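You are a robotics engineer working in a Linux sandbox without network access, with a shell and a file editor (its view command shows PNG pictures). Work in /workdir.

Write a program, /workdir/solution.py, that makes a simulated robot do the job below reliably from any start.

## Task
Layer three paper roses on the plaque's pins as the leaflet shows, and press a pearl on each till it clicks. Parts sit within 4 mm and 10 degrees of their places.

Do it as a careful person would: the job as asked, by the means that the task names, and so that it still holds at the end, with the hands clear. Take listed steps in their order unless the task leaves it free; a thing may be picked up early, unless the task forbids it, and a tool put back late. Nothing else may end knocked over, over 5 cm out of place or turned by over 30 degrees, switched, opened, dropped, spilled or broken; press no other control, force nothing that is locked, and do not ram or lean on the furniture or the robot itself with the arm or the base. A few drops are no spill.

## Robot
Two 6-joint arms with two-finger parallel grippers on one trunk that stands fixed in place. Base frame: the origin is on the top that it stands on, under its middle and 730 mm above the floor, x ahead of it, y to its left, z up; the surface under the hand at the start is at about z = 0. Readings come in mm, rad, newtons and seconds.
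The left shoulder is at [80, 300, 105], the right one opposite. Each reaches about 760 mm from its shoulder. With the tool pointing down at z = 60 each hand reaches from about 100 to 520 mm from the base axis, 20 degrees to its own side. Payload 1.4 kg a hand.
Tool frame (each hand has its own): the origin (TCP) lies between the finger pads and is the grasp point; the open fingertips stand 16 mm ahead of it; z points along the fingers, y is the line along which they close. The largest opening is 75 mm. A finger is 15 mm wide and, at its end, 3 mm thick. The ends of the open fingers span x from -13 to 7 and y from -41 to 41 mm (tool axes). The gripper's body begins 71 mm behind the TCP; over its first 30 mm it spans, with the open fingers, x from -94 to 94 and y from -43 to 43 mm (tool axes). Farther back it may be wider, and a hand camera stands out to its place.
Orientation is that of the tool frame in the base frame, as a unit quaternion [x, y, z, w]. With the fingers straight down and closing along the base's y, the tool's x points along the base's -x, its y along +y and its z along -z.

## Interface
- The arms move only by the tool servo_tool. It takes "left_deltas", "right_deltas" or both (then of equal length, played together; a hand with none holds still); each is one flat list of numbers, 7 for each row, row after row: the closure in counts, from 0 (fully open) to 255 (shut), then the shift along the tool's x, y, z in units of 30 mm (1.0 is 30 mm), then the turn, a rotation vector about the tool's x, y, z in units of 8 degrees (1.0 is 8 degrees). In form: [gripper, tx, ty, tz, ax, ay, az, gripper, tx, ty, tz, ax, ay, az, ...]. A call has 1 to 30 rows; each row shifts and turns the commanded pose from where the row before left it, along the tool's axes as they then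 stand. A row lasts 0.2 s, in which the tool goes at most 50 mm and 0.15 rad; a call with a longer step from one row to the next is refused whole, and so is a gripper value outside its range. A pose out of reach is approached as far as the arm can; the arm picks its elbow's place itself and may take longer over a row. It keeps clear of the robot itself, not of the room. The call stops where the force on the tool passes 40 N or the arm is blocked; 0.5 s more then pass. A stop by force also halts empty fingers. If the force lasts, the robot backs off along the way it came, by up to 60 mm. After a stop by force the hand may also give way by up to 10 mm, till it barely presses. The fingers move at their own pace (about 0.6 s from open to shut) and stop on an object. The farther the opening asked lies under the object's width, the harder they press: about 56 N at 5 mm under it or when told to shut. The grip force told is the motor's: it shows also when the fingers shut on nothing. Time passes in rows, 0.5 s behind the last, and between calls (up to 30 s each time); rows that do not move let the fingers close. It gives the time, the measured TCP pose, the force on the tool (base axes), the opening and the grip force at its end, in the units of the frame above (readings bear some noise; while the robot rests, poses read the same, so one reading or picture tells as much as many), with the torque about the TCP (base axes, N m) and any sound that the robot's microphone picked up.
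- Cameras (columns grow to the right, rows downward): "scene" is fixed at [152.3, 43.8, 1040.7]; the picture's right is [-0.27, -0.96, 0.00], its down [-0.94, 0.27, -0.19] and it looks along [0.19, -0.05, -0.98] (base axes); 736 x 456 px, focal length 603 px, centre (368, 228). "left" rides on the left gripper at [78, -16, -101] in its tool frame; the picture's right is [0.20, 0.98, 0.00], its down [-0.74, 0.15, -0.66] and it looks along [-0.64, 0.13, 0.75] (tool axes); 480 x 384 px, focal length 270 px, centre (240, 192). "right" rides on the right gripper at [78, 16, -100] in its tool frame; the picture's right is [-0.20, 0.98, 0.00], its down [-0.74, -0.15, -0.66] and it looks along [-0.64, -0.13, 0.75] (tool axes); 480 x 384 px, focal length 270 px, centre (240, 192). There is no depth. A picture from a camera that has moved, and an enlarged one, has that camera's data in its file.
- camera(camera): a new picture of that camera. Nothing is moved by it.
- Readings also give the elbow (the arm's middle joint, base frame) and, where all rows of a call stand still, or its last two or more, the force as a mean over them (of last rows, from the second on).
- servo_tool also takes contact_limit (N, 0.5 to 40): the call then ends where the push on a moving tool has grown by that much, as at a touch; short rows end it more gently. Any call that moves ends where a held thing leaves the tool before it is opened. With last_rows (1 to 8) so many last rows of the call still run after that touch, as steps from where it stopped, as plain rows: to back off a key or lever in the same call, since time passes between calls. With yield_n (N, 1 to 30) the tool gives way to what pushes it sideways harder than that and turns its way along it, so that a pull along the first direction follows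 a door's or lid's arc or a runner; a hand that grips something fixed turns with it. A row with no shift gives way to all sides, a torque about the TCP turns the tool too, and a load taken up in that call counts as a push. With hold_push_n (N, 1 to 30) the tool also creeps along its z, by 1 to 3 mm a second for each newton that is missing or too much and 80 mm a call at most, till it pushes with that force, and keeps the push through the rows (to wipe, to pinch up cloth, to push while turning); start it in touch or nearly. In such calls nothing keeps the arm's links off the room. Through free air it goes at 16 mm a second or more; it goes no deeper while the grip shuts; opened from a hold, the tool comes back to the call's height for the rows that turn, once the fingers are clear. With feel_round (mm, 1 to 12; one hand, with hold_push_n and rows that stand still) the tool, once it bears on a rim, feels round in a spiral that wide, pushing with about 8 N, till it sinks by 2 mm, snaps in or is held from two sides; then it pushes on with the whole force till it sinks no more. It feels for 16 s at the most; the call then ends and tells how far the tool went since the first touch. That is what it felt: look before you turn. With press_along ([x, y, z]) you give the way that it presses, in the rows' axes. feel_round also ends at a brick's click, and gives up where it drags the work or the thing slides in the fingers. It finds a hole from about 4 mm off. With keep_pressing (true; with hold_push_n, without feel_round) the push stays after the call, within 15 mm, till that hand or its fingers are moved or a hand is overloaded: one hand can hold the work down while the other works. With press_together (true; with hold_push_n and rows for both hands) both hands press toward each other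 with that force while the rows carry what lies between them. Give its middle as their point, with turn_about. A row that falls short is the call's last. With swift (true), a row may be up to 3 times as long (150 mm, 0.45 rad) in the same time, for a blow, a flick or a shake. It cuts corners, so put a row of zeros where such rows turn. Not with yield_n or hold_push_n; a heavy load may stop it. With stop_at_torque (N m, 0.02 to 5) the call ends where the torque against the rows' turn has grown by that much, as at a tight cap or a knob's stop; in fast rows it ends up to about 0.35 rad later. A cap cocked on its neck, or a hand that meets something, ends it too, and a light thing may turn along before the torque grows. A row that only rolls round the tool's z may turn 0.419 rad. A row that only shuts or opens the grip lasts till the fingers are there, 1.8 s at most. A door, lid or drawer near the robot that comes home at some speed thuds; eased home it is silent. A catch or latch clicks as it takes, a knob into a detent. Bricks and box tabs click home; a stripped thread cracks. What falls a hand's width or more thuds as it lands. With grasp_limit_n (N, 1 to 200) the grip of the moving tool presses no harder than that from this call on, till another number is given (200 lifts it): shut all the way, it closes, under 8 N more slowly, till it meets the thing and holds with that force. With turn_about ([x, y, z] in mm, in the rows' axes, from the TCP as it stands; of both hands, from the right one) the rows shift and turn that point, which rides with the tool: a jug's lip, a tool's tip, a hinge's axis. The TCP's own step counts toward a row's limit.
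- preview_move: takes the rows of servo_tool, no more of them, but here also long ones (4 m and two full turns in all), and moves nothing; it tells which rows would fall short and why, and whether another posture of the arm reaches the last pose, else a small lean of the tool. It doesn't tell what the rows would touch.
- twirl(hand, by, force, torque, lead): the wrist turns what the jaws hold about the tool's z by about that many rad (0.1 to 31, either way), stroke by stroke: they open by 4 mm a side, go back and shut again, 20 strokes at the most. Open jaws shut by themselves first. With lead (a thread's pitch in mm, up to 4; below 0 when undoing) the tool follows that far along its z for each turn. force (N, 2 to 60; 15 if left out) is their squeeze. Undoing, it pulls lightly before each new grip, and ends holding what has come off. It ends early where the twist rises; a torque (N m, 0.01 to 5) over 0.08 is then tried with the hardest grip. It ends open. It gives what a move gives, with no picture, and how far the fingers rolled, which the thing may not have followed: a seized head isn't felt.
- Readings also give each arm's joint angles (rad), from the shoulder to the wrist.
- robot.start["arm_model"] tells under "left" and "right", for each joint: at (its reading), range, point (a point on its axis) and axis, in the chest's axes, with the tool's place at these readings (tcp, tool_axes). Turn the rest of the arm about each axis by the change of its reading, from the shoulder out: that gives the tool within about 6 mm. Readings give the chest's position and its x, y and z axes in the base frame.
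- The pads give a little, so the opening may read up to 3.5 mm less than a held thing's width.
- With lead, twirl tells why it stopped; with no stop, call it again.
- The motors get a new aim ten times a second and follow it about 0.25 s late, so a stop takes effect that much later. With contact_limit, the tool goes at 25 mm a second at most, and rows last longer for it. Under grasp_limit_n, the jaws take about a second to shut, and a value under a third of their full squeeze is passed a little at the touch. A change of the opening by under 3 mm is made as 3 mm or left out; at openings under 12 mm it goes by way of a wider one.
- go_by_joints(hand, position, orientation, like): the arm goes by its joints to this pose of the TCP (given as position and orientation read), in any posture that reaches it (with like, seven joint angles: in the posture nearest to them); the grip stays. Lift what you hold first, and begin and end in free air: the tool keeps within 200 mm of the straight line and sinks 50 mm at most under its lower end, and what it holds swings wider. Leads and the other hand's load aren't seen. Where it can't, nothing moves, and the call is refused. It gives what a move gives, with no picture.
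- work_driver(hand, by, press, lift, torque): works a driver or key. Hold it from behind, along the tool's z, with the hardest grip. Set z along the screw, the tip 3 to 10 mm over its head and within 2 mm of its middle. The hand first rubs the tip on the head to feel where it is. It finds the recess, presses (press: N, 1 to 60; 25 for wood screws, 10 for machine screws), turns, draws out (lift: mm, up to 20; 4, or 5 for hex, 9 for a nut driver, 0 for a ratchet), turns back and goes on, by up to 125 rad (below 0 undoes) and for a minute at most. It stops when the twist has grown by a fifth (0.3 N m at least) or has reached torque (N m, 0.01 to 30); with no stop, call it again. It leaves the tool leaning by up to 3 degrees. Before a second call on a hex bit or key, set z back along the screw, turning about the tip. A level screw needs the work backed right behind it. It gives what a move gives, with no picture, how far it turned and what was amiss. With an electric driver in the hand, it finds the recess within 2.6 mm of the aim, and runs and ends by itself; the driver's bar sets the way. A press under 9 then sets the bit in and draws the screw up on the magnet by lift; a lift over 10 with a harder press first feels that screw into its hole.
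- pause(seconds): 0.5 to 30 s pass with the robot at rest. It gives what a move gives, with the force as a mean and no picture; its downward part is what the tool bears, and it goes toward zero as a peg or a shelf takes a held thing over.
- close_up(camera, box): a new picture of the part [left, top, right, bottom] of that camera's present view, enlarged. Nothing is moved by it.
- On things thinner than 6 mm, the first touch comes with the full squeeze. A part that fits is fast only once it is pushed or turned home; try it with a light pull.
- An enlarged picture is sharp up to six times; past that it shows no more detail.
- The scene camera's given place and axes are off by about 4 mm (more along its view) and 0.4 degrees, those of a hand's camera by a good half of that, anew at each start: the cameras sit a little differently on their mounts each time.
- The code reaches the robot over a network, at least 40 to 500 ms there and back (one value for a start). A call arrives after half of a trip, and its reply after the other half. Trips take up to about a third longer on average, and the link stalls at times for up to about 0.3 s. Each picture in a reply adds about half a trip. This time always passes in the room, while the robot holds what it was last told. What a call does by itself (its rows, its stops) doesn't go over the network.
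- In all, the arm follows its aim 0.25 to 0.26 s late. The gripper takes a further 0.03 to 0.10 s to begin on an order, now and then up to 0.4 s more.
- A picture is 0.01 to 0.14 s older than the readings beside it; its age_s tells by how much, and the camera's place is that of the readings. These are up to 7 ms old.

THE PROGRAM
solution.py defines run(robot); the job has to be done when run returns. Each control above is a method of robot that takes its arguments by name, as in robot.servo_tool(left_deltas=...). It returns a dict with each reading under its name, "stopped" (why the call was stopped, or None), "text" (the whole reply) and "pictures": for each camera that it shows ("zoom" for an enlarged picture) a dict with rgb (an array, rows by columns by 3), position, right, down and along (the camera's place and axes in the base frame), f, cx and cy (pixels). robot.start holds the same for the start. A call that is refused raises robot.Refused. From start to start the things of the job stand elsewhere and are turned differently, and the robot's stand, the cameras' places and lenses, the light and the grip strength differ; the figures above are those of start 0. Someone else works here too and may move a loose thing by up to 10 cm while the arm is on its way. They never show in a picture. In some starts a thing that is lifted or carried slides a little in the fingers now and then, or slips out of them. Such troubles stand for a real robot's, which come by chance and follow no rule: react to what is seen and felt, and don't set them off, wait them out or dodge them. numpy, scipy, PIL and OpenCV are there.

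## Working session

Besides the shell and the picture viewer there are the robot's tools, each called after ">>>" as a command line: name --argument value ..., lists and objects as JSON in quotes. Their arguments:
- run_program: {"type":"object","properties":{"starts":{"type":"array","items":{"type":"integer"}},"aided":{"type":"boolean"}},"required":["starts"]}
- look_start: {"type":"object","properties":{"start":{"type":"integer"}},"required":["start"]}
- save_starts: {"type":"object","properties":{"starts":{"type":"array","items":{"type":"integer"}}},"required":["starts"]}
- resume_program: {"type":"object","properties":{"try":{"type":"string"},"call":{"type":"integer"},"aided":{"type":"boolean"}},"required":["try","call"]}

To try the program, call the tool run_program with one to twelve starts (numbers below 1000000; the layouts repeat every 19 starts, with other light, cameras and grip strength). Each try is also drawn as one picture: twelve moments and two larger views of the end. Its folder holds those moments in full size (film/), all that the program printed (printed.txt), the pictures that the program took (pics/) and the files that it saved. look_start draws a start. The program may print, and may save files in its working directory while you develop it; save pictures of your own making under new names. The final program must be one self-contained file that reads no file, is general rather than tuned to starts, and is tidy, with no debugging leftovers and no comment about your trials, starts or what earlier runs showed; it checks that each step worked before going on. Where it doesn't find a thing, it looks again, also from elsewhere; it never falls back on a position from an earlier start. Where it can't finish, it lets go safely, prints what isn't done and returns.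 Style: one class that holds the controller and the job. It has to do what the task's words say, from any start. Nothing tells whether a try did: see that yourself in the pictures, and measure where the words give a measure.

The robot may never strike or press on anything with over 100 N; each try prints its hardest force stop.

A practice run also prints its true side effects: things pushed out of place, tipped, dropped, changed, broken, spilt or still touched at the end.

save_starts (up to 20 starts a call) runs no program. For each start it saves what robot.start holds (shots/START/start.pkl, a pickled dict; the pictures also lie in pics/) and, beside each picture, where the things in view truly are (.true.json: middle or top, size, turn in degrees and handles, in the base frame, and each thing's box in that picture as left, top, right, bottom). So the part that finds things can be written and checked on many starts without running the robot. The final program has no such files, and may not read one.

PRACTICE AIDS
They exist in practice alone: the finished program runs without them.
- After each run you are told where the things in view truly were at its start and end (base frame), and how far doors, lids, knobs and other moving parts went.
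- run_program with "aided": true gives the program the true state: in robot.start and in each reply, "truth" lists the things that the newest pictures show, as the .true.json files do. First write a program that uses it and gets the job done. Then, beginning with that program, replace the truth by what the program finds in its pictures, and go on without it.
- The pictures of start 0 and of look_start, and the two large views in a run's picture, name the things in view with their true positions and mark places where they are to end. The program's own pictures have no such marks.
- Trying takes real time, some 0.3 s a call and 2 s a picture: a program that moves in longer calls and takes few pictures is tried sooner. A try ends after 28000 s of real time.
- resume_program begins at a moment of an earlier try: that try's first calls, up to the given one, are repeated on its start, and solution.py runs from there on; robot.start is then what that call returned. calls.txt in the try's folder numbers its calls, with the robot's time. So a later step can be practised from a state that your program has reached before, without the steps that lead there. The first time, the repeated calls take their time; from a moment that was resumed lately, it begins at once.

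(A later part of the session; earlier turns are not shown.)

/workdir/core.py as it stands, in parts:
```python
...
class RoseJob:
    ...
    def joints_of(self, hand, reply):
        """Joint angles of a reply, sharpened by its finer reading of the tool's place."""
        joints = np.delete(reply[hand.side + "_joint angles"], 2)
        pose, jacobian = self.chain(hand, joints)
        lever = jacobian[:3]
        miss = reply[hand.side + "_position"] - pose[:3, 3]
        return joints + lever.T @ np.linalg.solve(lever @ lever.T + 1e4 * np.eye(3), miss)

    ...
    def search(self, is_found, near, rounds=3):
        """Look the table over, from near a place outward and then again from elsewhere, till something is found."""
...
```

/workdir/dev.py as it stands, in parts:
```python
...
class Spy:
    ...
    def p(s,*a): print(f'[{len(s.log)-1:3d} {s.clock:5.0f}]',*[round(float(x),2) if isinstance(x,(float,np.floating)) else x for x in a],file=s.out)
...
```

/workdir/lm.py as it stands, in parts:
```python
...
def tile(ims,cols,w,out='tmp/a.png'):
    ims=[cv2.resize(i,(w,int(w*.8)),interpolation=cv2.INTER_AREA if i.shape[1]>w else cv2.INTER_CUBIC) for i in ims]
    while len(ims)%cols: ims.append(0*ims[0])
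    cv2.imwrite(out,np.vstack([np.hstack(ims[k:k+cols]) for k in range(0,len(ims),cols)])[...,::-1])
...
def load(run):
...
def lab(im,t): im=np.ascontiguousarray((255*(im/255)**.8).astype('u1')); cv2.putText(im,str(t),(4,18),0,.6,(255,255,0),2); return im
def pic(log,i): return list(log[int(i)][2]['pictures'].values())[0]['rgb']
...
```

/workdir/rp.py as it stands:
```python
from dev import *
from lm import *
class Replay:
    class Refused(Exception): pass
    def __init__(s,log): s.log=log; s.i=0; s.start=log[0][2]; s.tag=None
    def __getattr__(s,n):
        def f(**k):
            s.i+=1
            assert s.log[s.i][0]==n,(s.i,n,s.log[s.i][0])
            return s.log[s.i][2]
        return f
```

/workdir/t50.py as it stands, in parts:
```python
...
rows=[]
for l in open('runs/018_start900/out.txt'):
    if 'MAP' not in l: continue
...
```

```bash
cd /workdir && cat > t58.py <<'E'
from rp import *
import re
rows=[]
for d in sorted(glob.glob('runs/01[78]_start*')):
    if int(d.split('start')[1])>100: continue
    log=load(d[5:]); side=None; kind=None; lean=None
    L=open(d+'/out.txt').read().split('\n')
    for k,l in enumerate(L):
        if '=====' in l: kind=l.split()[-2]
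        m=re.search(r'\| (left|right) head.* lean (-?\d+) end',l)
        if m: side,lean=m.group(1),int(m.group(2))
        m=re.match(r'\[ *(\d+) +\d+\] +lined (\d+) calls \[([^\]]*)\]',l)
        if m and 'check' in L[k-1]:
            i=int(m.group(1)); j=max(x for x in range(i+1) if side+'_joint angles' in log[x][2]); q=log[j][2][side+'_joint angles']; p=log[j][2][side+'_position']
            arr=re.search(r'base-pin \[([^\]]*)\]',L[k-1]).group(1)
            nx=[x for x in L[k+1:k+4] if 'check' in x or '!!' in x][:1]; nx=nx[0] if nx else ''
            m2=re.search(r'array\(\[([^\]]*)\]\).*base-pin \[([^\]]*)\]',nx)
            rows.append((round(q[3],2),d[5:],i,kind,side,round(np.hypot(p[0]-60,abs(p[1])-300 if (p[1]>0)==(side=='left') else abs(p[1])+300)),lean,int(m.group(2)),np.array(arr.split(),float),np.array(m.group(3).split(),float),np.array(m2.group(1).replace(',',' ').split(),float) if m2 else None,np.array(m2.group(2).split(),float) if m2 else None))
pickle.dump(rows,open('tmp/thr.pkl','wb'))
for r in sorted(rows,key=lambda r:r[0]):
    bad=r[10] is None or np.linalg.norm(r[10])>0.7 or r[11][2]>-5.5
    if r[0]<1.15 or bad: print(*r,'BAD'*int(bad))
print(len(rows))
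E
python t58.py
```

```text
0.59 018_start6 247 large right 507 20 16 [ 3.81 -2.56  1.01] [ 1.48  3.97 10.95] [0.81 0.15] [ 2.45  5.39 27.12] BAD
0.69 018_start1 471 medium left 469 12 7 [ 0.45 -0.59  8.6 ] [-0.05  0.11  3.76] [-0.11 -0.01] [ 0.13 -0.55 -6.63] 
0.78 017_start3 771 pearl left 433 4 3 [-0.16 -0.33 -6.43] [ 0.42 -0.12 14.39] None None BAD
0.84 018_start9 305 large left 508 20 16 [-1.37 -1.9   7.57] [0.13 1.16 1.2 ] [-0.11  0.44] [ 0.27 -0.76 -6.69] 
0.85 017_start0 213 large right 511 20 3 [ 1.25 -0.54  4.  ] [0.09 0.17 4.08] [ 0.08 -0.13] [ 0.44  0.99 -7.53] 
0.85 018_start11 640 small right 435 4 11 [-1.28  0.24  4.62] [ 0.37 -0.3   1.34] [-0.03 -0.01] [ 0.16 -0.24 -6.99] 
0.87 018_start9 458 small right 424 4 11 [0.47 0.55 1.41] [-0.33 -0.13  3.41] [0.09 0.19] [-0.54  0.06 -9.94] 
0.89 018_start2 393 medium right 455 12 5 [ 0.51 -0.97 11.41] [-0.14 -0.36  4.16] [ 0.15 -0.04] [ 0.44  0.72 -8.08] 
0.9 018_start7 619 small right 427 4 15 [-0.55 -1.65  1.57] [0.28 0.   3.59] [-0.05 -0.19] [ 0.92  0.07 -7.89] 
0.91 018_start10 282 large left 490 20 15 [1.72 1.61 9.34] [ 0.15 -0.3   4.4 ] [-0.26 -0.04] [ 0.13  0.15 -7.74] 
0.91 018_start2 557 small left 427 4 1 [-0.35  1.18  3.38] [0.34 0.35 3.26] [0.21 0.91] [-0.4   0.45 -7.54] BAD
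0.92 017_start3 267 large right 508 20 16 [-3.18 -2.26  3.28] [-0.05 -1.29  0.82] [0.15 0.29] [-0.23 -0.06 -9.45] 
0.92 017_start5 256 large left 472 12 5 [-0.75 -0.29  2.37] [0.09 0.27 2.43] [-0.4   0.26] [ 0.2  -0.76 -7.94] 
0.92 018_start4 438 medium left 470 12 16 [-1.5   0.89  8.95] [0.35 0.24 4.64] [-0.1   0.09] [ 0.11 -0.49 -8.88] 
0.92 018_start5 251 large left 471 12 7 [ 0.58 -1.91  3.41] [-0.11  0.27  1.81] [-0.18  0.18] [ 0.48 -1.18 -6.26] 
0.94 017_start8 175 leaf right 496 20 13 [-2.67  1.97  4.13] [ 0.54 -0.27  1.93] [-0.04  0.28] [ 0.73 -0.32 -9.08] 
0.95 018_start1 302 large right 477 12 7 [-0.74 -0.63 14.54] [-0.32 -0.17  2.25] [0.01 0.02] [ 0.05  0.24 -8.19] 
0.95 018_start1 373 large left 469 16 1 [-1.69 -0.73  3.14] [-0.01  0.42  3.23] [-0.07 -0.  ] [ -0.12  -0.52 -11.66] 
0.95 018_start5 410 medium left 473 12 9 [-0.88  1.47  6.32] [ 0.03 -0.46  3.42] [-0.14  0.28] [-0.26 -0.49 -7.51] 
0.96 017_start8 148 leaf right 495 20 1 [-2.76 -1.37  3.87] [-0.17 -0.45  4.23] [-0.08  0.05] [-0.34  0.12 -1.93] BAD
0.96 018_start5 186 large right 466 16 3 [-0.74  0.91  6.76] [-0.25  0.18  4.22] [0.17 0.27] [ 0.62  0.55 -8.34] 
0.97 017_start3 168 leaf right 460 12 15 [-1.26  0.27  3.41] [ 0.81 -0.27  2.37] [0.24 0.08] [ -0.15  -0.32 -12.94] 
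0.97 018_start10 398 medium left 428 8 13 [-2.07 -0.47  6.98] [0.87 0.13 3.8 ] [-0.17  0.33] [-0.47  0.38 -9.17] 
0.97 018_start4 158 leaf right 420 4 16 [ 1.38 -0.12 12.1 ] [ 0.18 -0.68  2.12] [0.08 0.01] [-0.28  0.43 -6.56] 
0.97 018_start4 802 pearl right 418 4 5 [-0.71  1.53 10.74] [-0.18  0.1   3.42] [ 0.02 -0.04] [-0.1  -0.16 -5.2 ] BAD
0.98 017_start3 140 leaf right 460 12 5 [-2.81 -0.75  2.5 ] [0.2  0.16 2.56] [0.04 0.04] [-1.04  1.26 -0.91] BAD
0.98 017_start3 321 large left 433 4 3 [0.02 2.7  3.29] [-0.09 -0.15  2.79] [-0.3   0.21] [ 0.16 -0.5  -8.92] 
0.98 017_start5 199 large right 464 16 9 [-0.18 -1.11  3.66] [0.05 0.23 3.94] [ 0.1 -0.1] [ 0.42  0.69 -7.89] 
0.98 018_start2 858 pearl right 395 0 7 [1.12 0.13 7.69] [-0.12 -0.19  2.23] [-0.12  0.32] [ 0.19  0.06 -7.4 ] 
0.98 018_start4 390 medium right 418 4 5 [-1.27 -0.15  9.63] [-0.08  0.03  3.59] [ 0.01 -0.01] [-0.14  0.44 -9.04] 
0.98 018_start9 261 large left 461 12 7 [0.31 0.23 5.29] [-0.41  0.26  3.8 ] [-0.    0.38] [-0.57 -0.15 -7.97] 
0.99 017_start3 759 pearl left 433 4 15 [-0.34  1.34  9.56] [ 0.27 -0.41  2.  ] [-0.08 -0.07] [-0.16 -0.33 -6.43] 
0.99 018_start10 371 medium left 427 8 11 [-2.95  0.31 -0.95] [-0.27  0.15  3.9 ] [-0.02  0.02] [-2.12 -0.45 -1.08] BAD
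1.01 018_start10 93 leaf right 390 0 1 [1.19 1.84 9.77] [-0.37  0.23  2.76] [ 0.04 -0.02] [ 0.63  0.98 -4.99] BAD
1.02 018_start2 423 medium left 429 8 5 [-0.67 -0.7   9.99] [0.41 0.11 2.64] [-0.1   0.53] [ 0.36  0.61 -8.1 ] 
1.02 018_start2 593 small right 394 0 5 [-1.19  0.84  8.84] [ 0.27 -0.19  3.05] [0.07 0.07] [ 0.4   0.46 -8.37] 
1.03 017_start0 160 leaf right 463 12 9 [ 0.84 -2.01  9.  ] [-0.23  0.28  2.24] [ 0.04 -0.09] [ 0.49 -0.46 -7.2 ] 
1.03 018_start10 121 leaf right 390 0 16 [-0.2  -0.04  2.1 ] [1.42 0.06 3.96] [ 0.07 -0.06] [ 0.44  0.76 -7.37] 
1.03 018_start11 175 leaf right 434 8 3 [-0.35 -0.49  5.16] [-0.05 -0.05  3.15] [0.18 0.02] [ 1.24  0.53 -9.27] 
1.03 018_start4 274 large left 425 4 11 [ 0.72  0.59 12.46] [ 0.05 -0.4   3.73] [-0.17  0.08] [ 0.11  0.08 -7.25] 
1.04 018_start10 515 small right 390 0 1 [-1.3   1.22  2.41] [ 0.22 -0.28  2.47] [-0.04  0.03] [-0.48 -0.12 -8.31] 
1.04 018_start10 645 pearl right 389 0 16 [ 1.3  -1.   14.46] [ 0.09 -0.45  2.76] [-0.11 -0.03] [ 0.07  0.26 -5.76] 
1.04 018_start4 218 large right 464 16 5 [ 0.09 -0.63  8.06] [-0.13  0.01  4.19] [0.27 0.3 ] [-0.67  1.51 -1.39] BAD
1.04 018_start4 239 large right 465 16 7 [-0.83 -1.1   1.75] [ 0.74 -0.15  2.13] [0.54 0.3 ] [ 0.23  0.33 -6.61] 
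1.04 018_start6 160 leaf right 441 12 3 [ 4.43 -0.94 12.5 ] [ 0.3  -0.13  4.14] [ 0.19 -0.52] [  1.43   0.01 -11.27] 
1.04 018_start7 240 large right 426 8 16 [-0.83 -2.17  9.2 ] [-1.25 -0.48  2.85] [0.1  0.02] [ 1.26  0.07 -7.38] 
1.04 018_start7 786 pearl right 425 8 13 [ 1.07 -1.18  8.87] [0.01 0.04 3.68] [0.09 0.19] [-0.22  0.06 -6.71] 
1.04 018_start9 608 pearl right 421 8 3 [ 1.89  2.39 13.98] [ 0.04 -0.4   1.93] [-0.12  0.01] [ 0.05  0.27 -5.72] 
1.05 017_start5 228 large left 425 4 3 [-0.72 -0.37  9.47] [-0.04 -0.39  4.58] [-0.14  0.12] [ 0.05 -0.05 -7.63] 
1.05 018_start10 242 large right 389 0 7 [-2.01  0.28  3.21] [-0.08 -0.36  3.28] [-0.03 -0.01] [ 0.21  0.05 -7.03] 
1.05 018_start4 630 small left 423 4 3 [-0.19  2.25  4.17] [ 0.01 -0.4   4.1 ] [-0.06  0.05] [ 0.02 -0.53 -8.48] 
1.05 018_start5 216 large left 424 4 3 [ 0.55 -0.85  7.6 ] [-0.28 -0.11  2.84] [-0.18  0.1 ] [ 1.26 -0.72 -8.08] 
1.05 018_start7 370 large left 452 16 1 [ 4.46  0.62 14.77] [-0.46  0.07  3.67] [-0.11 -0.05] [ 0.95  0.42 -6.8 ] 
1.05 018_start9 205 large right 424 8 1 [ 0.9  -0.9   8.01] [0.25 0.41 3.97] [ 0.24 -0.04] [ 0.49  0.69 -8.87] 
1.06 017_start5 133 leaf right 420 8 1 [0.75 0.23 8.03] [ 0.09 -0.31  1.58] [-0.01  0.07] [-0.24  0.67 -7.14] 
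1.06 017_start8 200 leaf right 432 8 3 [-1.22 -2.53  5.51] [-0.42 -0.22  2.18] [0.08 0.13] [ 0.08 -1.14 -7.97] 
1.06 017_start8 330 large left 395 0 9 [ 0.85 -2.3   8.86] [-0.4   0.04  1.67] [-0.01 -0.01] [ 1.09 -0.54 -7.02] 
1.06 018_start1 343 large left 420 8 16 [ 0.46 -1.99 16.25] [-1.    1.41  4.  ] [-0.16  0.23] [ 0.01 -0.5  -6.48] 
1.06 018_start11 148 leaf right 500 24 13 [-1.64  0.53  4.98] [-0.41 -0.18  3.06] [ 0.29 -0.01] [ 1.03  0.33 -8.41] 
1.06 018_start2 321 large left 428 8 16 [-1.65  1.11  4.67] [ 0.21 -0.91  3.95] [-0.16  0.35] [ 0.55  0.23 -8.35] 
1.06 018_start5 843 pearl left 423 4 16 [ 0.76 -0.74 11.31] [0.49 0.19 2.91] [-0.   -0.05] [-0.16 -0.08 -6.83] 
1.07 017_start5 332 medium right 419 8 15 [ 1.23 -1.53 11.88] [0.16 0.19 3.07] [ 0.17 -0.06] [ 0.04  0.15 -7.07] 
1.07 018_start1 132 leaf right 429 4 9 [ 0.13 -0.53 10.55] [-0.05 -0.37  1.78] [0.06 0.31] [ 0.05 -0.28 -7.1 ] 
1.07 018_start1 734 pearl right 428 4 16 [ 0.12  1.44 11.  ] [1.64 1.1  3.17] [ 0.02 -0.02] [-0.06  0.09 -5.52] 
1.07 018_start2 138 leaf right 453 16 16 [0.06 0.43 8.96] [-0.26 -1.35 -0.74] [0.12 0.15] [ 1.16  0.91 -6.69] 
1.07 018_start5 132 leaf right 420 8 7 [-1.14 -1.38  5.77] [-0.04 -0.15  2.93] [0.06 0.04] [ 1.04  1.02 -6.46] 
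1.07 018_start5 591 small left 423 4 11 [1.11 0.4  4.36] [ 0.46 -0.19  2.54] [-0.02 -0.02] [-0.1  -0.9  -8.57] 
1.07 018_start7 301 large left 450 16 5 [ 1.92 -0.86  2.59] [ 0.58 -0.16  2.7 ] [-0.23 -0.02] [ 1.26 -0.04 -2.65] BAD
1.07 018_start7 319 large left 449 16 5 [ 0.98 -0.83  2.91] [-0.19  0.66  2.91] [-0.26 -0.01] [ 0.85  1.   -2.56] BAD
1.08 018_start1 437 medium right 428 4 3 [ 0.39  1.72 12.32] [ 0.01 -0.12  4.31] [0.08 0.03] [-0.47 -0.6  -6.59] 
1.08 018_start1 562 small right 430 4 11 [-0.57 -0.93  4.46] [0.03 0.04 3.2 ] [-0.01  0.05] [ 0.64  0.59 -7.37] 
1.08 018_start5 319 medium right 419 8 5 [-1.65 -0.68 12.95] [-0.2   0.05  2.94] [0.14 0.12] [-0.21 -0.06 -7.87] 
1.09 017_start0 752 pearl left 385 0 7 [-0.28 -0.24 -6.45] [ 0.06 -0.06 14.16] None None BAD
1.09 017_start0 831 pearl right 400 0 16 [ 0.26 -0.83 -6.4 ] [ 0.48  0.15 13.43] None None BAD
1.09 017_start3 211 leaf right 397 0 3 [-1.   -0.11 11.56] [0.34 0.34 4.4 ] [0.07 0.02] [-1.37 -0.62 -1.58] BAD
1.09 018_start11 463 medium left 395 0 7 [-0.75  0.54 10.24] [-0.08 -0.42  4.37] [-0.08  0.05] [ -0.47  -0.04 -10.62] 
1.09 018_start11 815 pearl left 393 0 3 [-1.53  0.83  9.74] [-0.17 -0.3   4.32] [ 0.08 -0.06] [-0.    0.03 -5.52] 
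1.09 018_start7 334 large left 449 16 3 [ 0.04 -0.16  2.22] [-0.58 -0.72  2.26] [-0.22  0.05] [ 0.5  -1.   -3.05] BAD
1.09 018_start9 96 leaf left 401 0 5 [-2.    0.71 10.14] [ 0.18 -0.42  1.71] [-0.22  0.19] [ -0.51   0.05 -11.26] 
1.1 018_start11 281 large left 393 0 1 [-0.43  0.8   9.35] [-0.09  0.2   4.18] [-0.06  0.2 ] [-0.37  0.2  -9.89] 
1.1 018_start7 283 large left 449 16 16 [0.87 1.27 8.7 ] [-0.9  -0.22  1.41] [-0.23  0.03] [ 0.99  0.17 -2.66] BAD
1.11 017_start0 729 pearl left 385 0 5 [-0.28 -1.09 13.54] [-0.27 -0.22  3.68] [0.18 0.05] [-0.28 -0.24 -6.45] 
1.11 017_start3 226 leaf right 397 0 1 [-1.62 -0.93  0.63] [0.41 0.1  3.35] [-0.02  0.1 ] [ -0.08   0.09 -11.38] 
1.11 017_start3 529 small right 396 0 3 [-0.89 -0.75  7.11] [-0.27  0.21  1.32] [ 0.   -0.06] [ 0.14  0.25 -8.57] 
1.11 017_start8 449 medium left 393 0 3 [-1.43 -0.55  6.8 ] [0.33 0.14 2.81] [-0.06  0.32] [ 1.99 -1.7  -1.63] BAD
1.11 017_start8 472 medium left 393 0 9 [-1.22  0.48  0.27] [0.56 0.09 1.37] [-0.11  0.27] [ 1.25  0.17 -8.52] 
1.11 018_start7 150 leaf right 387 0 16 [ 0.69  1.56 12.08] [0.08 0.76 2.98] [-0.1   0.31] [ 0.93 -0.26 -7.35] 
1.11 018_start7 833 pearl right 385 0 3 [-0.9   0.8  12.13] [-0.38 -0.29  3.54] [-0.07 -0.03] [ 0.02 -0.56 -6.29] 
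1.12 017_start0 261 large left 386 0 7 [-1.26 -1.03  5.28] [-0.06 -0.    4.51] [-0.07 -0.19] [  0.15  -0.35 -10.25] 
1.12 017_start0 805 pearl right 398 0 9 [-0.48 -1.3   9.59] [ 0.03 -0.19  3.63] [-0.07 -0.08] [ 0.26 -0.83 -6.4 ] 
1.12 018_start2 172 leaf right 394 4 11 [0.04 0.14 9.71] [ 0.01 -0.23  3.89] [0.06 0.07] [ 0.48  0.07 -7.27] 
1.12 018_start2 280 large left 388 0 9 [ 0.41  0.38 12.28] [ 0.45 -0.19  2.55] [-0.14  0.29] [ -0.01   0.58 -10.3 ] 
1.12 018_start9 131 leaf right 383 0 9 [-0.31  1.    8.13] [-0.27  0.02  2.37] [ 0.11 -0.05] [ 0.13  0.38 -8.43] 
1.12 018_start9 683 pearl right 381 0 1 [ 0.19  0.61 12.12] [0.18 0.07 4.02] [-0.13  0.01] [-0.14  0.03 -6.46] 
1.13 017_start0 316 large right 400 0 9 [ 0.57 -0.52  8.65] [-0.1   0.24  3.54] [-0.09 -0.07] [ 0.84 -0.88 -8.09] 
1.13 017_start0 543 small left 385 0 9 [-0.64 -0.26  4.75] [ 0.14 -0.26  3.25] [-0.    0.03] [ 0.21 -0.59 -6.57] 
1.13 018_start9 389 medium right 381 0 15 [ 0.91  1.2  10.69] [-0.14 -0.23  2.2 ] [0.15 0.01] [ 0.17  0.36 -7.41] 
1.14 017_start0 410 medium left 384 0 5 [ 0.17 -1.46 10.84] [ 0.19 -0.11  3.06] [ 0.01 -0.02] [ 0.06 -0.35 -6.77] 
1.14 018_start2 533 small left 385 0 9 [-1.98  0.47  4.52] [-0.02  0.16  2.83] [0.21 0.1 ] [ 1.05 -0.45 -9.  ] 
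1.14 018_start7 109 leaf left 390 4 3 [ 0.62  0.73 11.63] [-0.47  0.13  1.34] [-0.23  0.1 ] [ 0.21 -0.17 -7.72] 
1.18 017_start3 687 pearl left 390 0 5 [ 0.15 -0.17 -6.1 ] [ 0.05  0.38 14.09] None None BAD
1.33 017_start8 865 pearl left 358 0 9 [-0.09  0.25 -6.6 ] [ 0.09 -0.36 15.27] None None BAD
1.33 018_start4 508 small left 367 0 5 [0.97 0.81 7.49] [-0.39 -0.26  2.36] [0.02 0.01] [ 0.25  0.02 -5.23] BAD
1.34 018_start10 423 medium right 351 0 1 [ 0.7  -1.65  9.49] [ 0.25 -0.39  4.05] [-0.04  0.02] [ 2.24  2.17 -0.98] BAD
1.35 018_start2 748 pearl left 385 8 11 [-0.87 -2.78  9.37] [ 0.34 -0.17  2.72] [ 0.05 -0.03] [-0.12 -0.39 -4.24] BAD
1.35 018_start4 529 small left 368 0 7 [ 1.78 -0.2   4.66] [ 1.06 -0.33  4.3 ] [ 0.01 -0.05] [ 0.96 -0.95 -5.32] BAD
1.35 018_start4 546 small left 367 0 3 [1.53 0.79 6.4 ] [-0.82  0.88  1.83] [-0.   -0.02] [ 0.12  0.16 -5.2 ] BAD
1.35 018_start4 563 small left 368 0 3 [2.23 0.77 6.19] [-0.45 -0.53  2.18] [0.02 0.  ] [ 0.02 -0.87 -5.21] BAD
1.38 018_start5 468 small left 367 0 3 [-1.85  0.46  2.52] [ 0.15 -0.08  2.28] [0.01 0.09] [-0.12 -0.23 -5.07] BAD
1.38 018_start5 498 small left 365 0 1 [-1.57 -0.98  4.16] [-0.5   0.26  4.2 ] [-0.11  0.4 ] [-0.62  0.46 -4.92] BAD
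1.39 018_start5 483 small left 366 0 1 [-0.47  0.28  4.55] [ 0.46 -0.33  4.39] [-0.04  0.21] [-0.02  0.18 -5.07] BAD
1.4 018_start5 515 small left 366 0 3 [-0.28 -0.81  6.51] [-0.23 -0.93  2.62] [-0.08  0.4 ] [-0.7  -0.48 -5.08] BAD
1.45 017_start0 684 pearl left 332 0 16 [-0.18 -0.09 -5.94] [-1.07 -0.11 15.23] None None BAD
1.5 017_start3 599 pearl left 337 0 3 [-0.31 -0.09 -6.36] [ 0.33  0.08 15.01] None None BAD
1.59 017_start8 780 pearl left 312 4 5 [ 0.33 -0.18 -6.29] [ 0.1   0.07 13.61] None None BAD
1.79 017_start3 351 medium left 334 12 1 [-0.53 -0.    1.54] [0.04 0.01 3.95] [-0.33  0.62] [-0.55  0.28 -7.22] BAD
2.05 018_start6 288 large left 226 0 1 [-0.54  1.09  4.53] [0.33 0.   4.29] [0.01 2.11] [-1.13  1.16 -6.49] BAD
2.05 018_start6 326 large left 226 0 3 [0.35 0.17 6.43] [ 0.34 -0.25  2.59] None None BAD
206
```

```bash
cd /workdir && awk -F'[][ ]+' '$2>=470 && $2<=640' runs/018_start4/out.txt | grep -v "found\|unnamed" | cut -c1-200; python t32.py 018_start4 left 500 520 | cut -c1-200;  python t32.py 018_start7 left 283 293 | cut -c1-200; python - <<'E'
from rp import *
a=load('018_start4'); b=load('018_start7')
ia=[i for i in range(500,520) if a[i][2]['pictures']]; ib=[i for i in range(283,295) if b[i][2]['pictures']]
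print(ia,ib)
tile([lab(pic(a,i),i) for i in ia[-5:-1]]+[lab(pic(b,i),i) for i in ib[:4]],4,480)
E
```

```text
[470   708]   put at [ 243.84 -155.66   15.56]
[470   708] plan small pink [ 243.1 -155.7   16. ] tilt 0 az 0 n1 q[1.   0.94 0.   0.  ] | left head 180 (bear -68 r 500) lean 0 end None crowd 0.0 0.4s
[477   726]   inspect False small pink [ 247.  -157.2   22.4] tilt 105 az 77 n1 q[1. 0. 0. 0.]
[477   726]   pick False opening 39.9
[477   726] plan small pink [ 243.2 -155.3   17.8] tilt 17 az -141 n1 q[0.99 0.96 0.   0.  ] | right head 40 (bear 35 r 235) lean 0 end -15 crowd 0.0 0.2s
[483   746]   inspect False small pink [ 243.2 -156.1   16. ] tilt 0 az 0 n2 q[1.   0.92 0.   0.  ]
[483   746]   pick False opening 37.4
[483   746] plan small pink [ 243.2 -156.1   16. ] tilt 0 az 0 n2 q[1.   0.92 0.   0.  ] | left head 180 (bear -68 r 500) lean 0 end None crowd 0.0 0.4s
[489   764]   inspect True small pink [ 243.2 -156.1   16. ] tilt 0 az 0 n3 q[0.99 0.92 0.   0.  ]
[495   778]   pick True opening 24.1
[497   778]   hold [ 3.38 -0.31 16.18] tilt [-1.09  0.34] clarity 2.59
[501   788]   check (array([ 0.05, -0.02]), np.float64(2.556051804543143)) base-pin [0.97 0.81 7.49] axis [ 1.61 -0.61] open 24.1
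[508   796]   lined 5 calls [-0.39 -0.26  2.36] plaque [319.91  10.36   0.01]
[517   807]   check (array([0.02, 0.01]), np.float64(2.697773163117394)) base-pin [ 0.25  0.02 -5.23] axis [ 3.29 -1.41] open 24.1
[520   810]   check (array([ 0.03, -0.04]), np.float64(2.6125593609196733)) base-pin [ 1.78 -0.2   4.66] axis [ 1.05 -0.06] open 24.1
[529   820]   lined 7 calls [ 1.06 -0.33  4.3 ] plaque [319.88  10.4    0.01]
[538   831]   check (array([ 0.01, -0.05]), np.float64(2.6709039457737775)) base-pin [ 0.96 -0.95 -5.32] axis [ 2.53 -0.63] open 24.1
[541   834]   check (array([-0.  , -0.09]), np.float64(2.608078702677365)) base-pin [1.53 0.79 6.4 ] axis [ 1.06 -0.29] open 24.1
[546   840]   lined 3 calls [-0.82  0.88  1.83] plaque [319.95  10.38   0.  ]
[555   851]   check (array([-0.  , -0.02]), np.float64(2.776152528628162)) base-pin [ 0.12  0.16 -5.2 ] axis [ 3.08 -1.21] open 24.1
[558   854]   check (array([ 0.03, -0.12]), np.float64(2.625848048666413)) base-pin [2.23 0.77 6.19] axis [ 0.92 -0.32] open 24.1
[563   860]   lined 3 calls [-0.45 -0.53  2.18] plaque [319.93  10.42  -0.01]
[572   871]   check (array([0.02, 0.  ]), np.float64(2.770422298442001)) base-pin [ 0.02 -0.87 -5.21] axis [ 3.15 -0.93] open 24.1
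[572   871] TROUBLE RuntimeError("it doesn't go on its pin") ['thread']
[573   874]   put_down
[582   886]   put at [320.8  195.22  15.72]
[585   891]   seated False (-6.0, np.float64(3.882703780540026))
[585   891] plan small pink [318.  195.1  16. ] tilt 0 az 0 n1 q[0.99 0.93 0.   0.  ] | left head -70 (bear -24 r 283) lean 0 end None crowd 0.0 0.2s
[589   899]   inspect True small pink [318.3 194.7  16. ] tilt 0 az 0 n2 q[0.99 0.95 0.   0.  ]
[591   906]   pick True opening 24.1
[593   906]   hold [ 0.89 -0.09 20.25] tilt [-0.07 -0.09] clarity 2.92
[596   911]   check (array([ 0.01, -0.04]), np.float64(2.4942684741685075)) base-pin [0.37 2.21 7.18] axis [ 0.08 -0.39] open 24.1
[601   917]   lined 3 calls [ 0.19 -0.42  4.21] plaque [320.14  10.4    0.  ]
[607   924]   check (array([0.  , 0.03]), np.float64(3.2150071569316263)) base-pin [-0.17 -0.65 -9.08] axis [ 1.96 -0.85] open 24.1
[612   930]   seated True (0.0, np.float64(3.0154900393352144))
[612   930] ===== small 1
[612   930] plan small yellow [425.5  44.7  16. ] tilt 0 az 0 n1 q[1.   0.95 0.07 0.  ] | left head -40 (bear -36 r 452) lean 4 end None crowd 0.0 0.3s
[616   936]   inspect True small yellow [424.7  45.4  16. ] tilt 0 az 0 n2 q[0.98 0.94 0.   0.  ]
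[620   946]   pick True opening 24.1
[622   946]   hold [ 1.63  0.   19.48] tilt [-4.01 -0.02] clarity 2.73
[625   951]   check (array([ 0.02, -0.01]), np.float64(2.47317668522728)) base-pin [-0.19  2.25  4.17] axis [ 0.31 -0.31] open 24.1
[630   957]   lined 3 calls [ 0.01 -0.4   4.1 ] plaque [319.85  10.12   0.07]
[639   969]   check (array([-0.06,  0.05]), np.float64(3.077173674589815)) base-pin [ 0.02 -0.53 -8.48] axis [ 1.39 -0.58] open 24.5
502 4 lead [  2.1  35.   -6.9 -11.6 -20.7   4.6] went [-1.8 15.8  0.1 -2.8 -7.1  0. ] slack [ 3.9 -6.  -7.   6.4  0.3  4.6] dz [-0.2 -0.5 -5.6]
503 4 lead [  1.4 -29.6  -8.5  23.2 -18.7   3.5] went [-0.7 -0.4 -0.3  3.  -7.7 -0.1] slack [ 2.1 -4.8 -8.2  5.1  3.   3.6] dz [-1.1 -0.4  0.4]
505 4 lead [ 2.2 -1.6 -7.5  4.6 20.6  4.4] went [ 0.7  0.2  0.1 -0.   4.7  0.1] slack [ 1.5 -1.8 -7.6  4.6  2.3  4.3] dz [ 0.3  0.4 -0.1]
507 4 lead [ 2.1 -3.  -5.3  4.2 16.9  4.1] went [-0.1  0.  -0.1 -0.2  0.1 -0. ] slack [ 2.2 -3.1 -5.2  4.4  3.   4.1] dz [0.1 0.  0. ]
509 4 lead [  2.1  30.9  -5.1 -13.2  18.2   4.2] went [ 0.7 10.4  0.1 -3.2  2.7  0.1] slack [ 1.5 -3.8 -5.2  4.9 -0.1  4.1] dz [ 0.4 -0.1 -3.8]
510 4 lead [ 1.4 33.1 -8.5  6.5  0.9  3.5] went [-0.4 10.7 -0.1  0.1 -0.8 -0.1] slack [ 1.8 -1.5 -8.4  6.4  1.7  3.6] dz [-0.3  0.3 -3.7]
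511 4 lead [  1.4  32.7  -8.5 -13.6   0.9   3.5] went [ 0.2  0.8  0.4 -1.5 -0.1  0. ] slack [ 1.2  8.  -8.9  5.1  1.   3.5] dz [ 0.1 -0.2 -0.4]
512 4 lead [  1.4  36.2  -8.5 -11.6   0.9   3.5] went [-0.1  0.9 -1.2  0.2  0.1 -0. ] slack [ 1.5  8.  -7.3  3.6  0.9  3.6] dz [ 0.2 -0.1 -0.1]
513 4 lead [  1.4  39.8  -8.5 -13.    0.9   3.5] went [ 0.2  0.  -0.1 -0.1 -0.1  0. ] slack [ 1.2  9.  -8.4  4.8  1.   3.5] dz [-0.  -0.1  0. ]
514 4 lead [  1.4  43.2  -8.5 -15.    0.9   3.5] went [-0.2  0.5 -0.6  1.   0.1 -0. ] slack [ 1.6  8.6 -7.9  3.9  0.9  3.6] dz [-0.   0.1  0. ]
515 4 lead [  1.4  46.6  -8.5 -17.7   0.9   3.5] went [-0.1  1.2 -1.6  1.1  0.1 -0. ] slack [ 1.5  7.8 -6.9  3.4  0.9  3.6] dz [ 0.1 -0.  -0. ]
518 5 lead [ 16.1 -77.2  33.1 -32.4  25.8  23.2] went [  3.2 -49.1  24.7 -23.3   6.9   3. ] slack [  4.6  -4.3 -10.1  15.3   4.9   7.4] dz [ 0.6 -0.7 10.9]
[-0.4 -0.4  1.9  1.4  1.6  0. ] [[  59.4   77.6 -148.5 -227.6  -57.2   15.5]
 [-167.2   28.8  -55.1  -84.4  156.2  -41.2]
 [   0.  -157.4 -265.2  -27.5   -2.3    0.6]]
283 4 lead [ -3.3 -28.9  -2.5 -17.1 -18.9  -0.4] went [ 1.2  0.  -0.4 -0.5  0.3 -0.1] slack [-4.5 -4.8 -2.  -3.6 -7.  -0.3] dz [-0.2 -0.5  0.1]
284 4 lead [ -1.3  27.9  -2.3 -20.9  13.2   0.1] went [ 0.4  8.9  0.7 -3.2  2.9  0. ] slack [-1.7 -1.7 -3.  -2.6 -2.2  0. ] dz [ 0.4 -0.  -4. ]
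285 4 lead [ -1.3  27.7  -2.3 -18.5  13.1   0.1] went [ 0.5  0.4 -0.3 -0.5  1.8  0. ] slack [-1.8  6.8 -2.  -4.7 -1.5  0. ] dz [ 0.2 -0.1 -0.1]
286 4 lead [ -1.3  31.1  -2.3 -20.   13.    0.1] went [ 0.4 -0.3  0.5 -1.2  0.2 -0.1] slack [-1.7  7.4 -2.8 -3.3 -0.3  0.1] dz [ 0.  -0.2 -0. ]
287 4 lead [ -1.3  34.5  -2.3 -17.6  15.6   0.1] went [ 0.6  0.4 -0.3 -0.6  1.8  1.1] slack [-2.   6.7 -2.  -3.5 -1.  -1. ] dz [ 0.1 -0.2 -0.1]
288 4 lead [-1.3 37.9 -2.3 -3.1 15.   0.1] went [-0.3  0.  -0.1 -0.1  0.1 -1. ] slack [-1.   7.  -2.2 -3.   1.3  1.1] dz [0.2 0.1 0. ]
289 4 lead [-1.3 41.4 -2.3 -3.1 15.6  0.1] went [-1.1  0.8 -1.7  1.2  0.  -0. ] slack [-0.2  6.2 -0.6 -4.3  0.2  0.1] dz [0.4 0.3 0.1]
290 4 lead [-1.3 41.4 -2.3 -3.1 -2.8  0.1] went [ 1.1  0.5 -1.2  0.6 -0.   0. ] slack [-2.4  6.6 -1.1 -3.7 -2.8  0.1] dz [-0.3 -0.4  0.1]
293 5 lead [  4.4 -38.6 -28.5  23.1 -20.  -11.5] went [ -1.   -1.2 -20.   14.3  -2.   -0. ] slack [ -1.3 -16.9   9.6  -4.8  -4.4  -2. ] dz [ 1.  -0.8  5.6]
[-0.3 -0.4  1.9  1.5  1.5  0. ] [[-340.4  -24.  -159.6 -162.9  124.9  -33.4]
 [-293.    26.7  177.9  181.6  109.4  -28.6]
 [  -0.  -429.  -260.3   -8.1   -9.     2.4]]
[500, 501, 504, 506, 508, 516, 517, 519] [291, 292, 294]
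```

View /workdir/tmp/a.png

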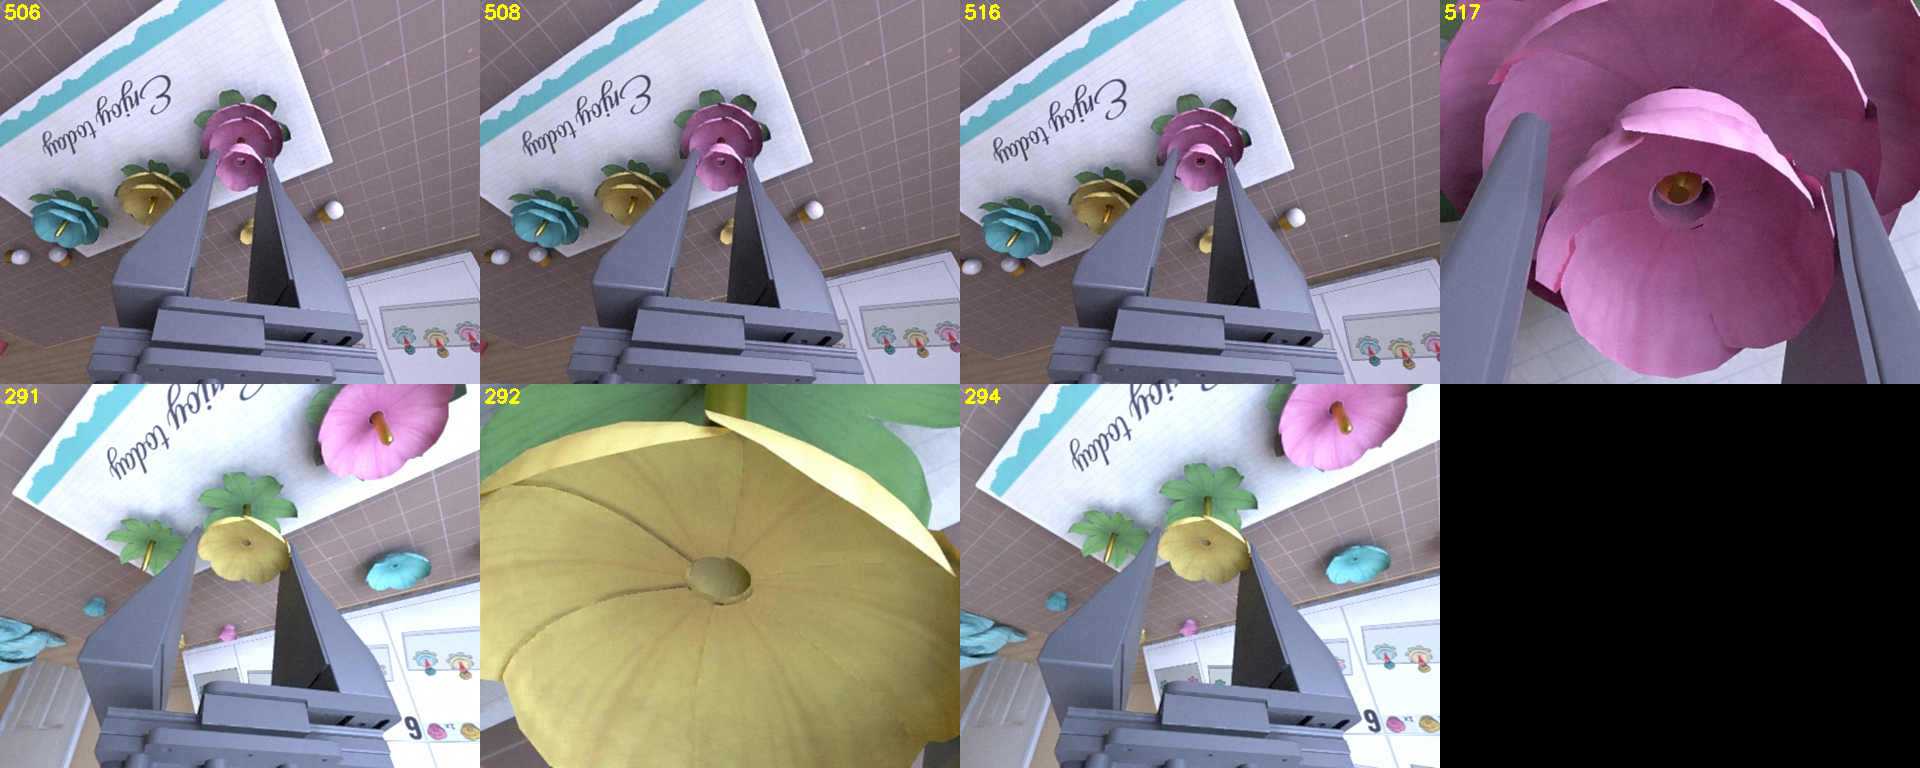

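```bash
cd /workdir && awk -F'[][ ]+' '$2>=245 && $2<=385' runs/018_start7/out.txt | grep -v "found\|unnamed" | cut -c1-200; python - <<'E'
from rp import *
b=load('018_start7')
ib=[i for i in list(range(255,268))+list(range(355,382)) if b[i][0]=='close_up']
tile([lab(pic(b,i),i) for i in ib[:8]],4,480)
E
```

```text
[247   310]   check (array([0.1 , 0.02]), np.float64(3.194559582786096)) base-pin [ 1.26  0.07 -7.38] axis [-0.11  2.28] open 45.5
[252   314]   seated True (0.5, np.float64(3.3049754666221283))
[252   314] ===== large 1
[252   314] plan large yellow [297.2 170.9  16. ] tilt 0 az 0 n1 q[0.9  0.94 0.   0.  ] | left head -30 (bear -28 r 271) lean 16 end None crowd 0.0 0.3s
[257   326]   inspect True large yellow [296.9 169.8  16. ] tilt 0 az 0 n2 q[0.96 0.96 0.   0.  ]
[260   334]   pick True opening 45.4
[262   334]   hold [ 1.75  1.21 19.71] tilt [-15.27   0.44] clarity 3.06
[265   339]   check (array([-0.15,  0.01]), np.float64(2.7646269395401784)) base-pin [0.87 1.27 8.7 ] axis [-0.37  1.02] open 45.4
[283   354]   lined 16 calls [-0.9  -0.22  1.41] plaque [339.92 -50.29   0.02]
[292   364]   check (array([-0.23,  0.03]), np.float64(2.8343088210415686)) base-pin [ 0.99  0.17 -2.66] axis [0.4  0.08] open 45.2
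[295   366]   check (array([-0.21,  0.03]), np.float64(2.8602268646161906)) base-pin [ 1.92 -0.86  2.59] axis [0.2  0.34] open 45.2
[301   371]   lined 5 calls [ 0.58 -0.16  2.7 ] plaque [339.97 -50.32   0.02]
[310   381]   check (array([-0.23, -0.02]), np.float64(2.8487876956727463)) base-pin [ 1.26 -0.04 -2.65] axis [ 0.59 -0.42] open 45.2
[313   383]   check (array([-0.23, -0.04]), np.float64(2.781566324025118)) base-pin [ 0.98 -0.83  2.91] axis [0.35 0.29] open 45.2
[319   388]   lined 5 calls [-0.19  0.66  2.91] plaque [340.07 -50.37  -0.02]
[328   398]   check (array([-0.26, -0.01]), np.float64(2.760389732862214)) base-pin [ 0.85  1.   -2.56] axis [ 0.62 -0.64] open 45.2
[331   400]   check (array([-0.24, -0.03]), np.float64(2.6810334102846007)) base-pin [ 0.04 -0.16  2.22] axis [0.45 0.33] open 45.2
[334   401]   lined 3 calls [-0.58 -0.72  2.26] plaque [340.05 -50.33   0.01]
[343   411]   check (array([-0.22,  0.05]), np.float64(2.783869492189551)) base-pin [ 0.5  -1.   -3.05] axis [ 0.6  -0.06] open 45.2
[343   411] TROUBLE RuntimeError("it doesn't go on its pin") ['thread']
[344   413]   put_down
[354   427]   put at [266.93 133.46  16.35]
[357   433]   seated False (-5.0, np.float64(3.0488538483335663))
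[357   433] plan large yellow [269.1 136.2  16. ] tilt 0 az 0 n1 q[0.99 0.96 0.   0.  ] | left head -40 (bear -37 r 266) lean 16 end None crowd 0.0 0.4s
[361   440]   inspect True large yellow [268.7 136.4  16. ] tilt 0 az 0 n2 q[0.98 0.95 0.   0.  ]
[363   446]   pick True opening 45.7
[365   446]   hold [ 4.82 -0.58 19.64] tilt [-15.45  -0.04] clarity 3.19
[368   451]   check (array([-0.07, -0.04]), np.float64(2.8943415851503977)) base-pin [ 4.46  0.62 14.77] axis [-1.33  0.71] open 45.7
[370   453]   lined 1 calls [-0.46  0.07  3.67] plaque [340.07 -50.35   0.03]
[379   463]   check (array([-0.11, -0.05]), np.float64(3.6825462170035235)) base-pin [ 0.95  0.42 -6.8 ] axis [ 1.08 -0.84] open 45.5
[384   468]   seated True (-0.25, np.float64(3.5400960317434937))
[384   468] ===== large 2
[384   468] plan large teal [491.7   3.   16. ] tilt 0 az 0 n1 q[0.99 0.95 0.   0.  ] | right head 40 (bear 35 r 523) lean 20 end None crowd 0.0 0.6s
```

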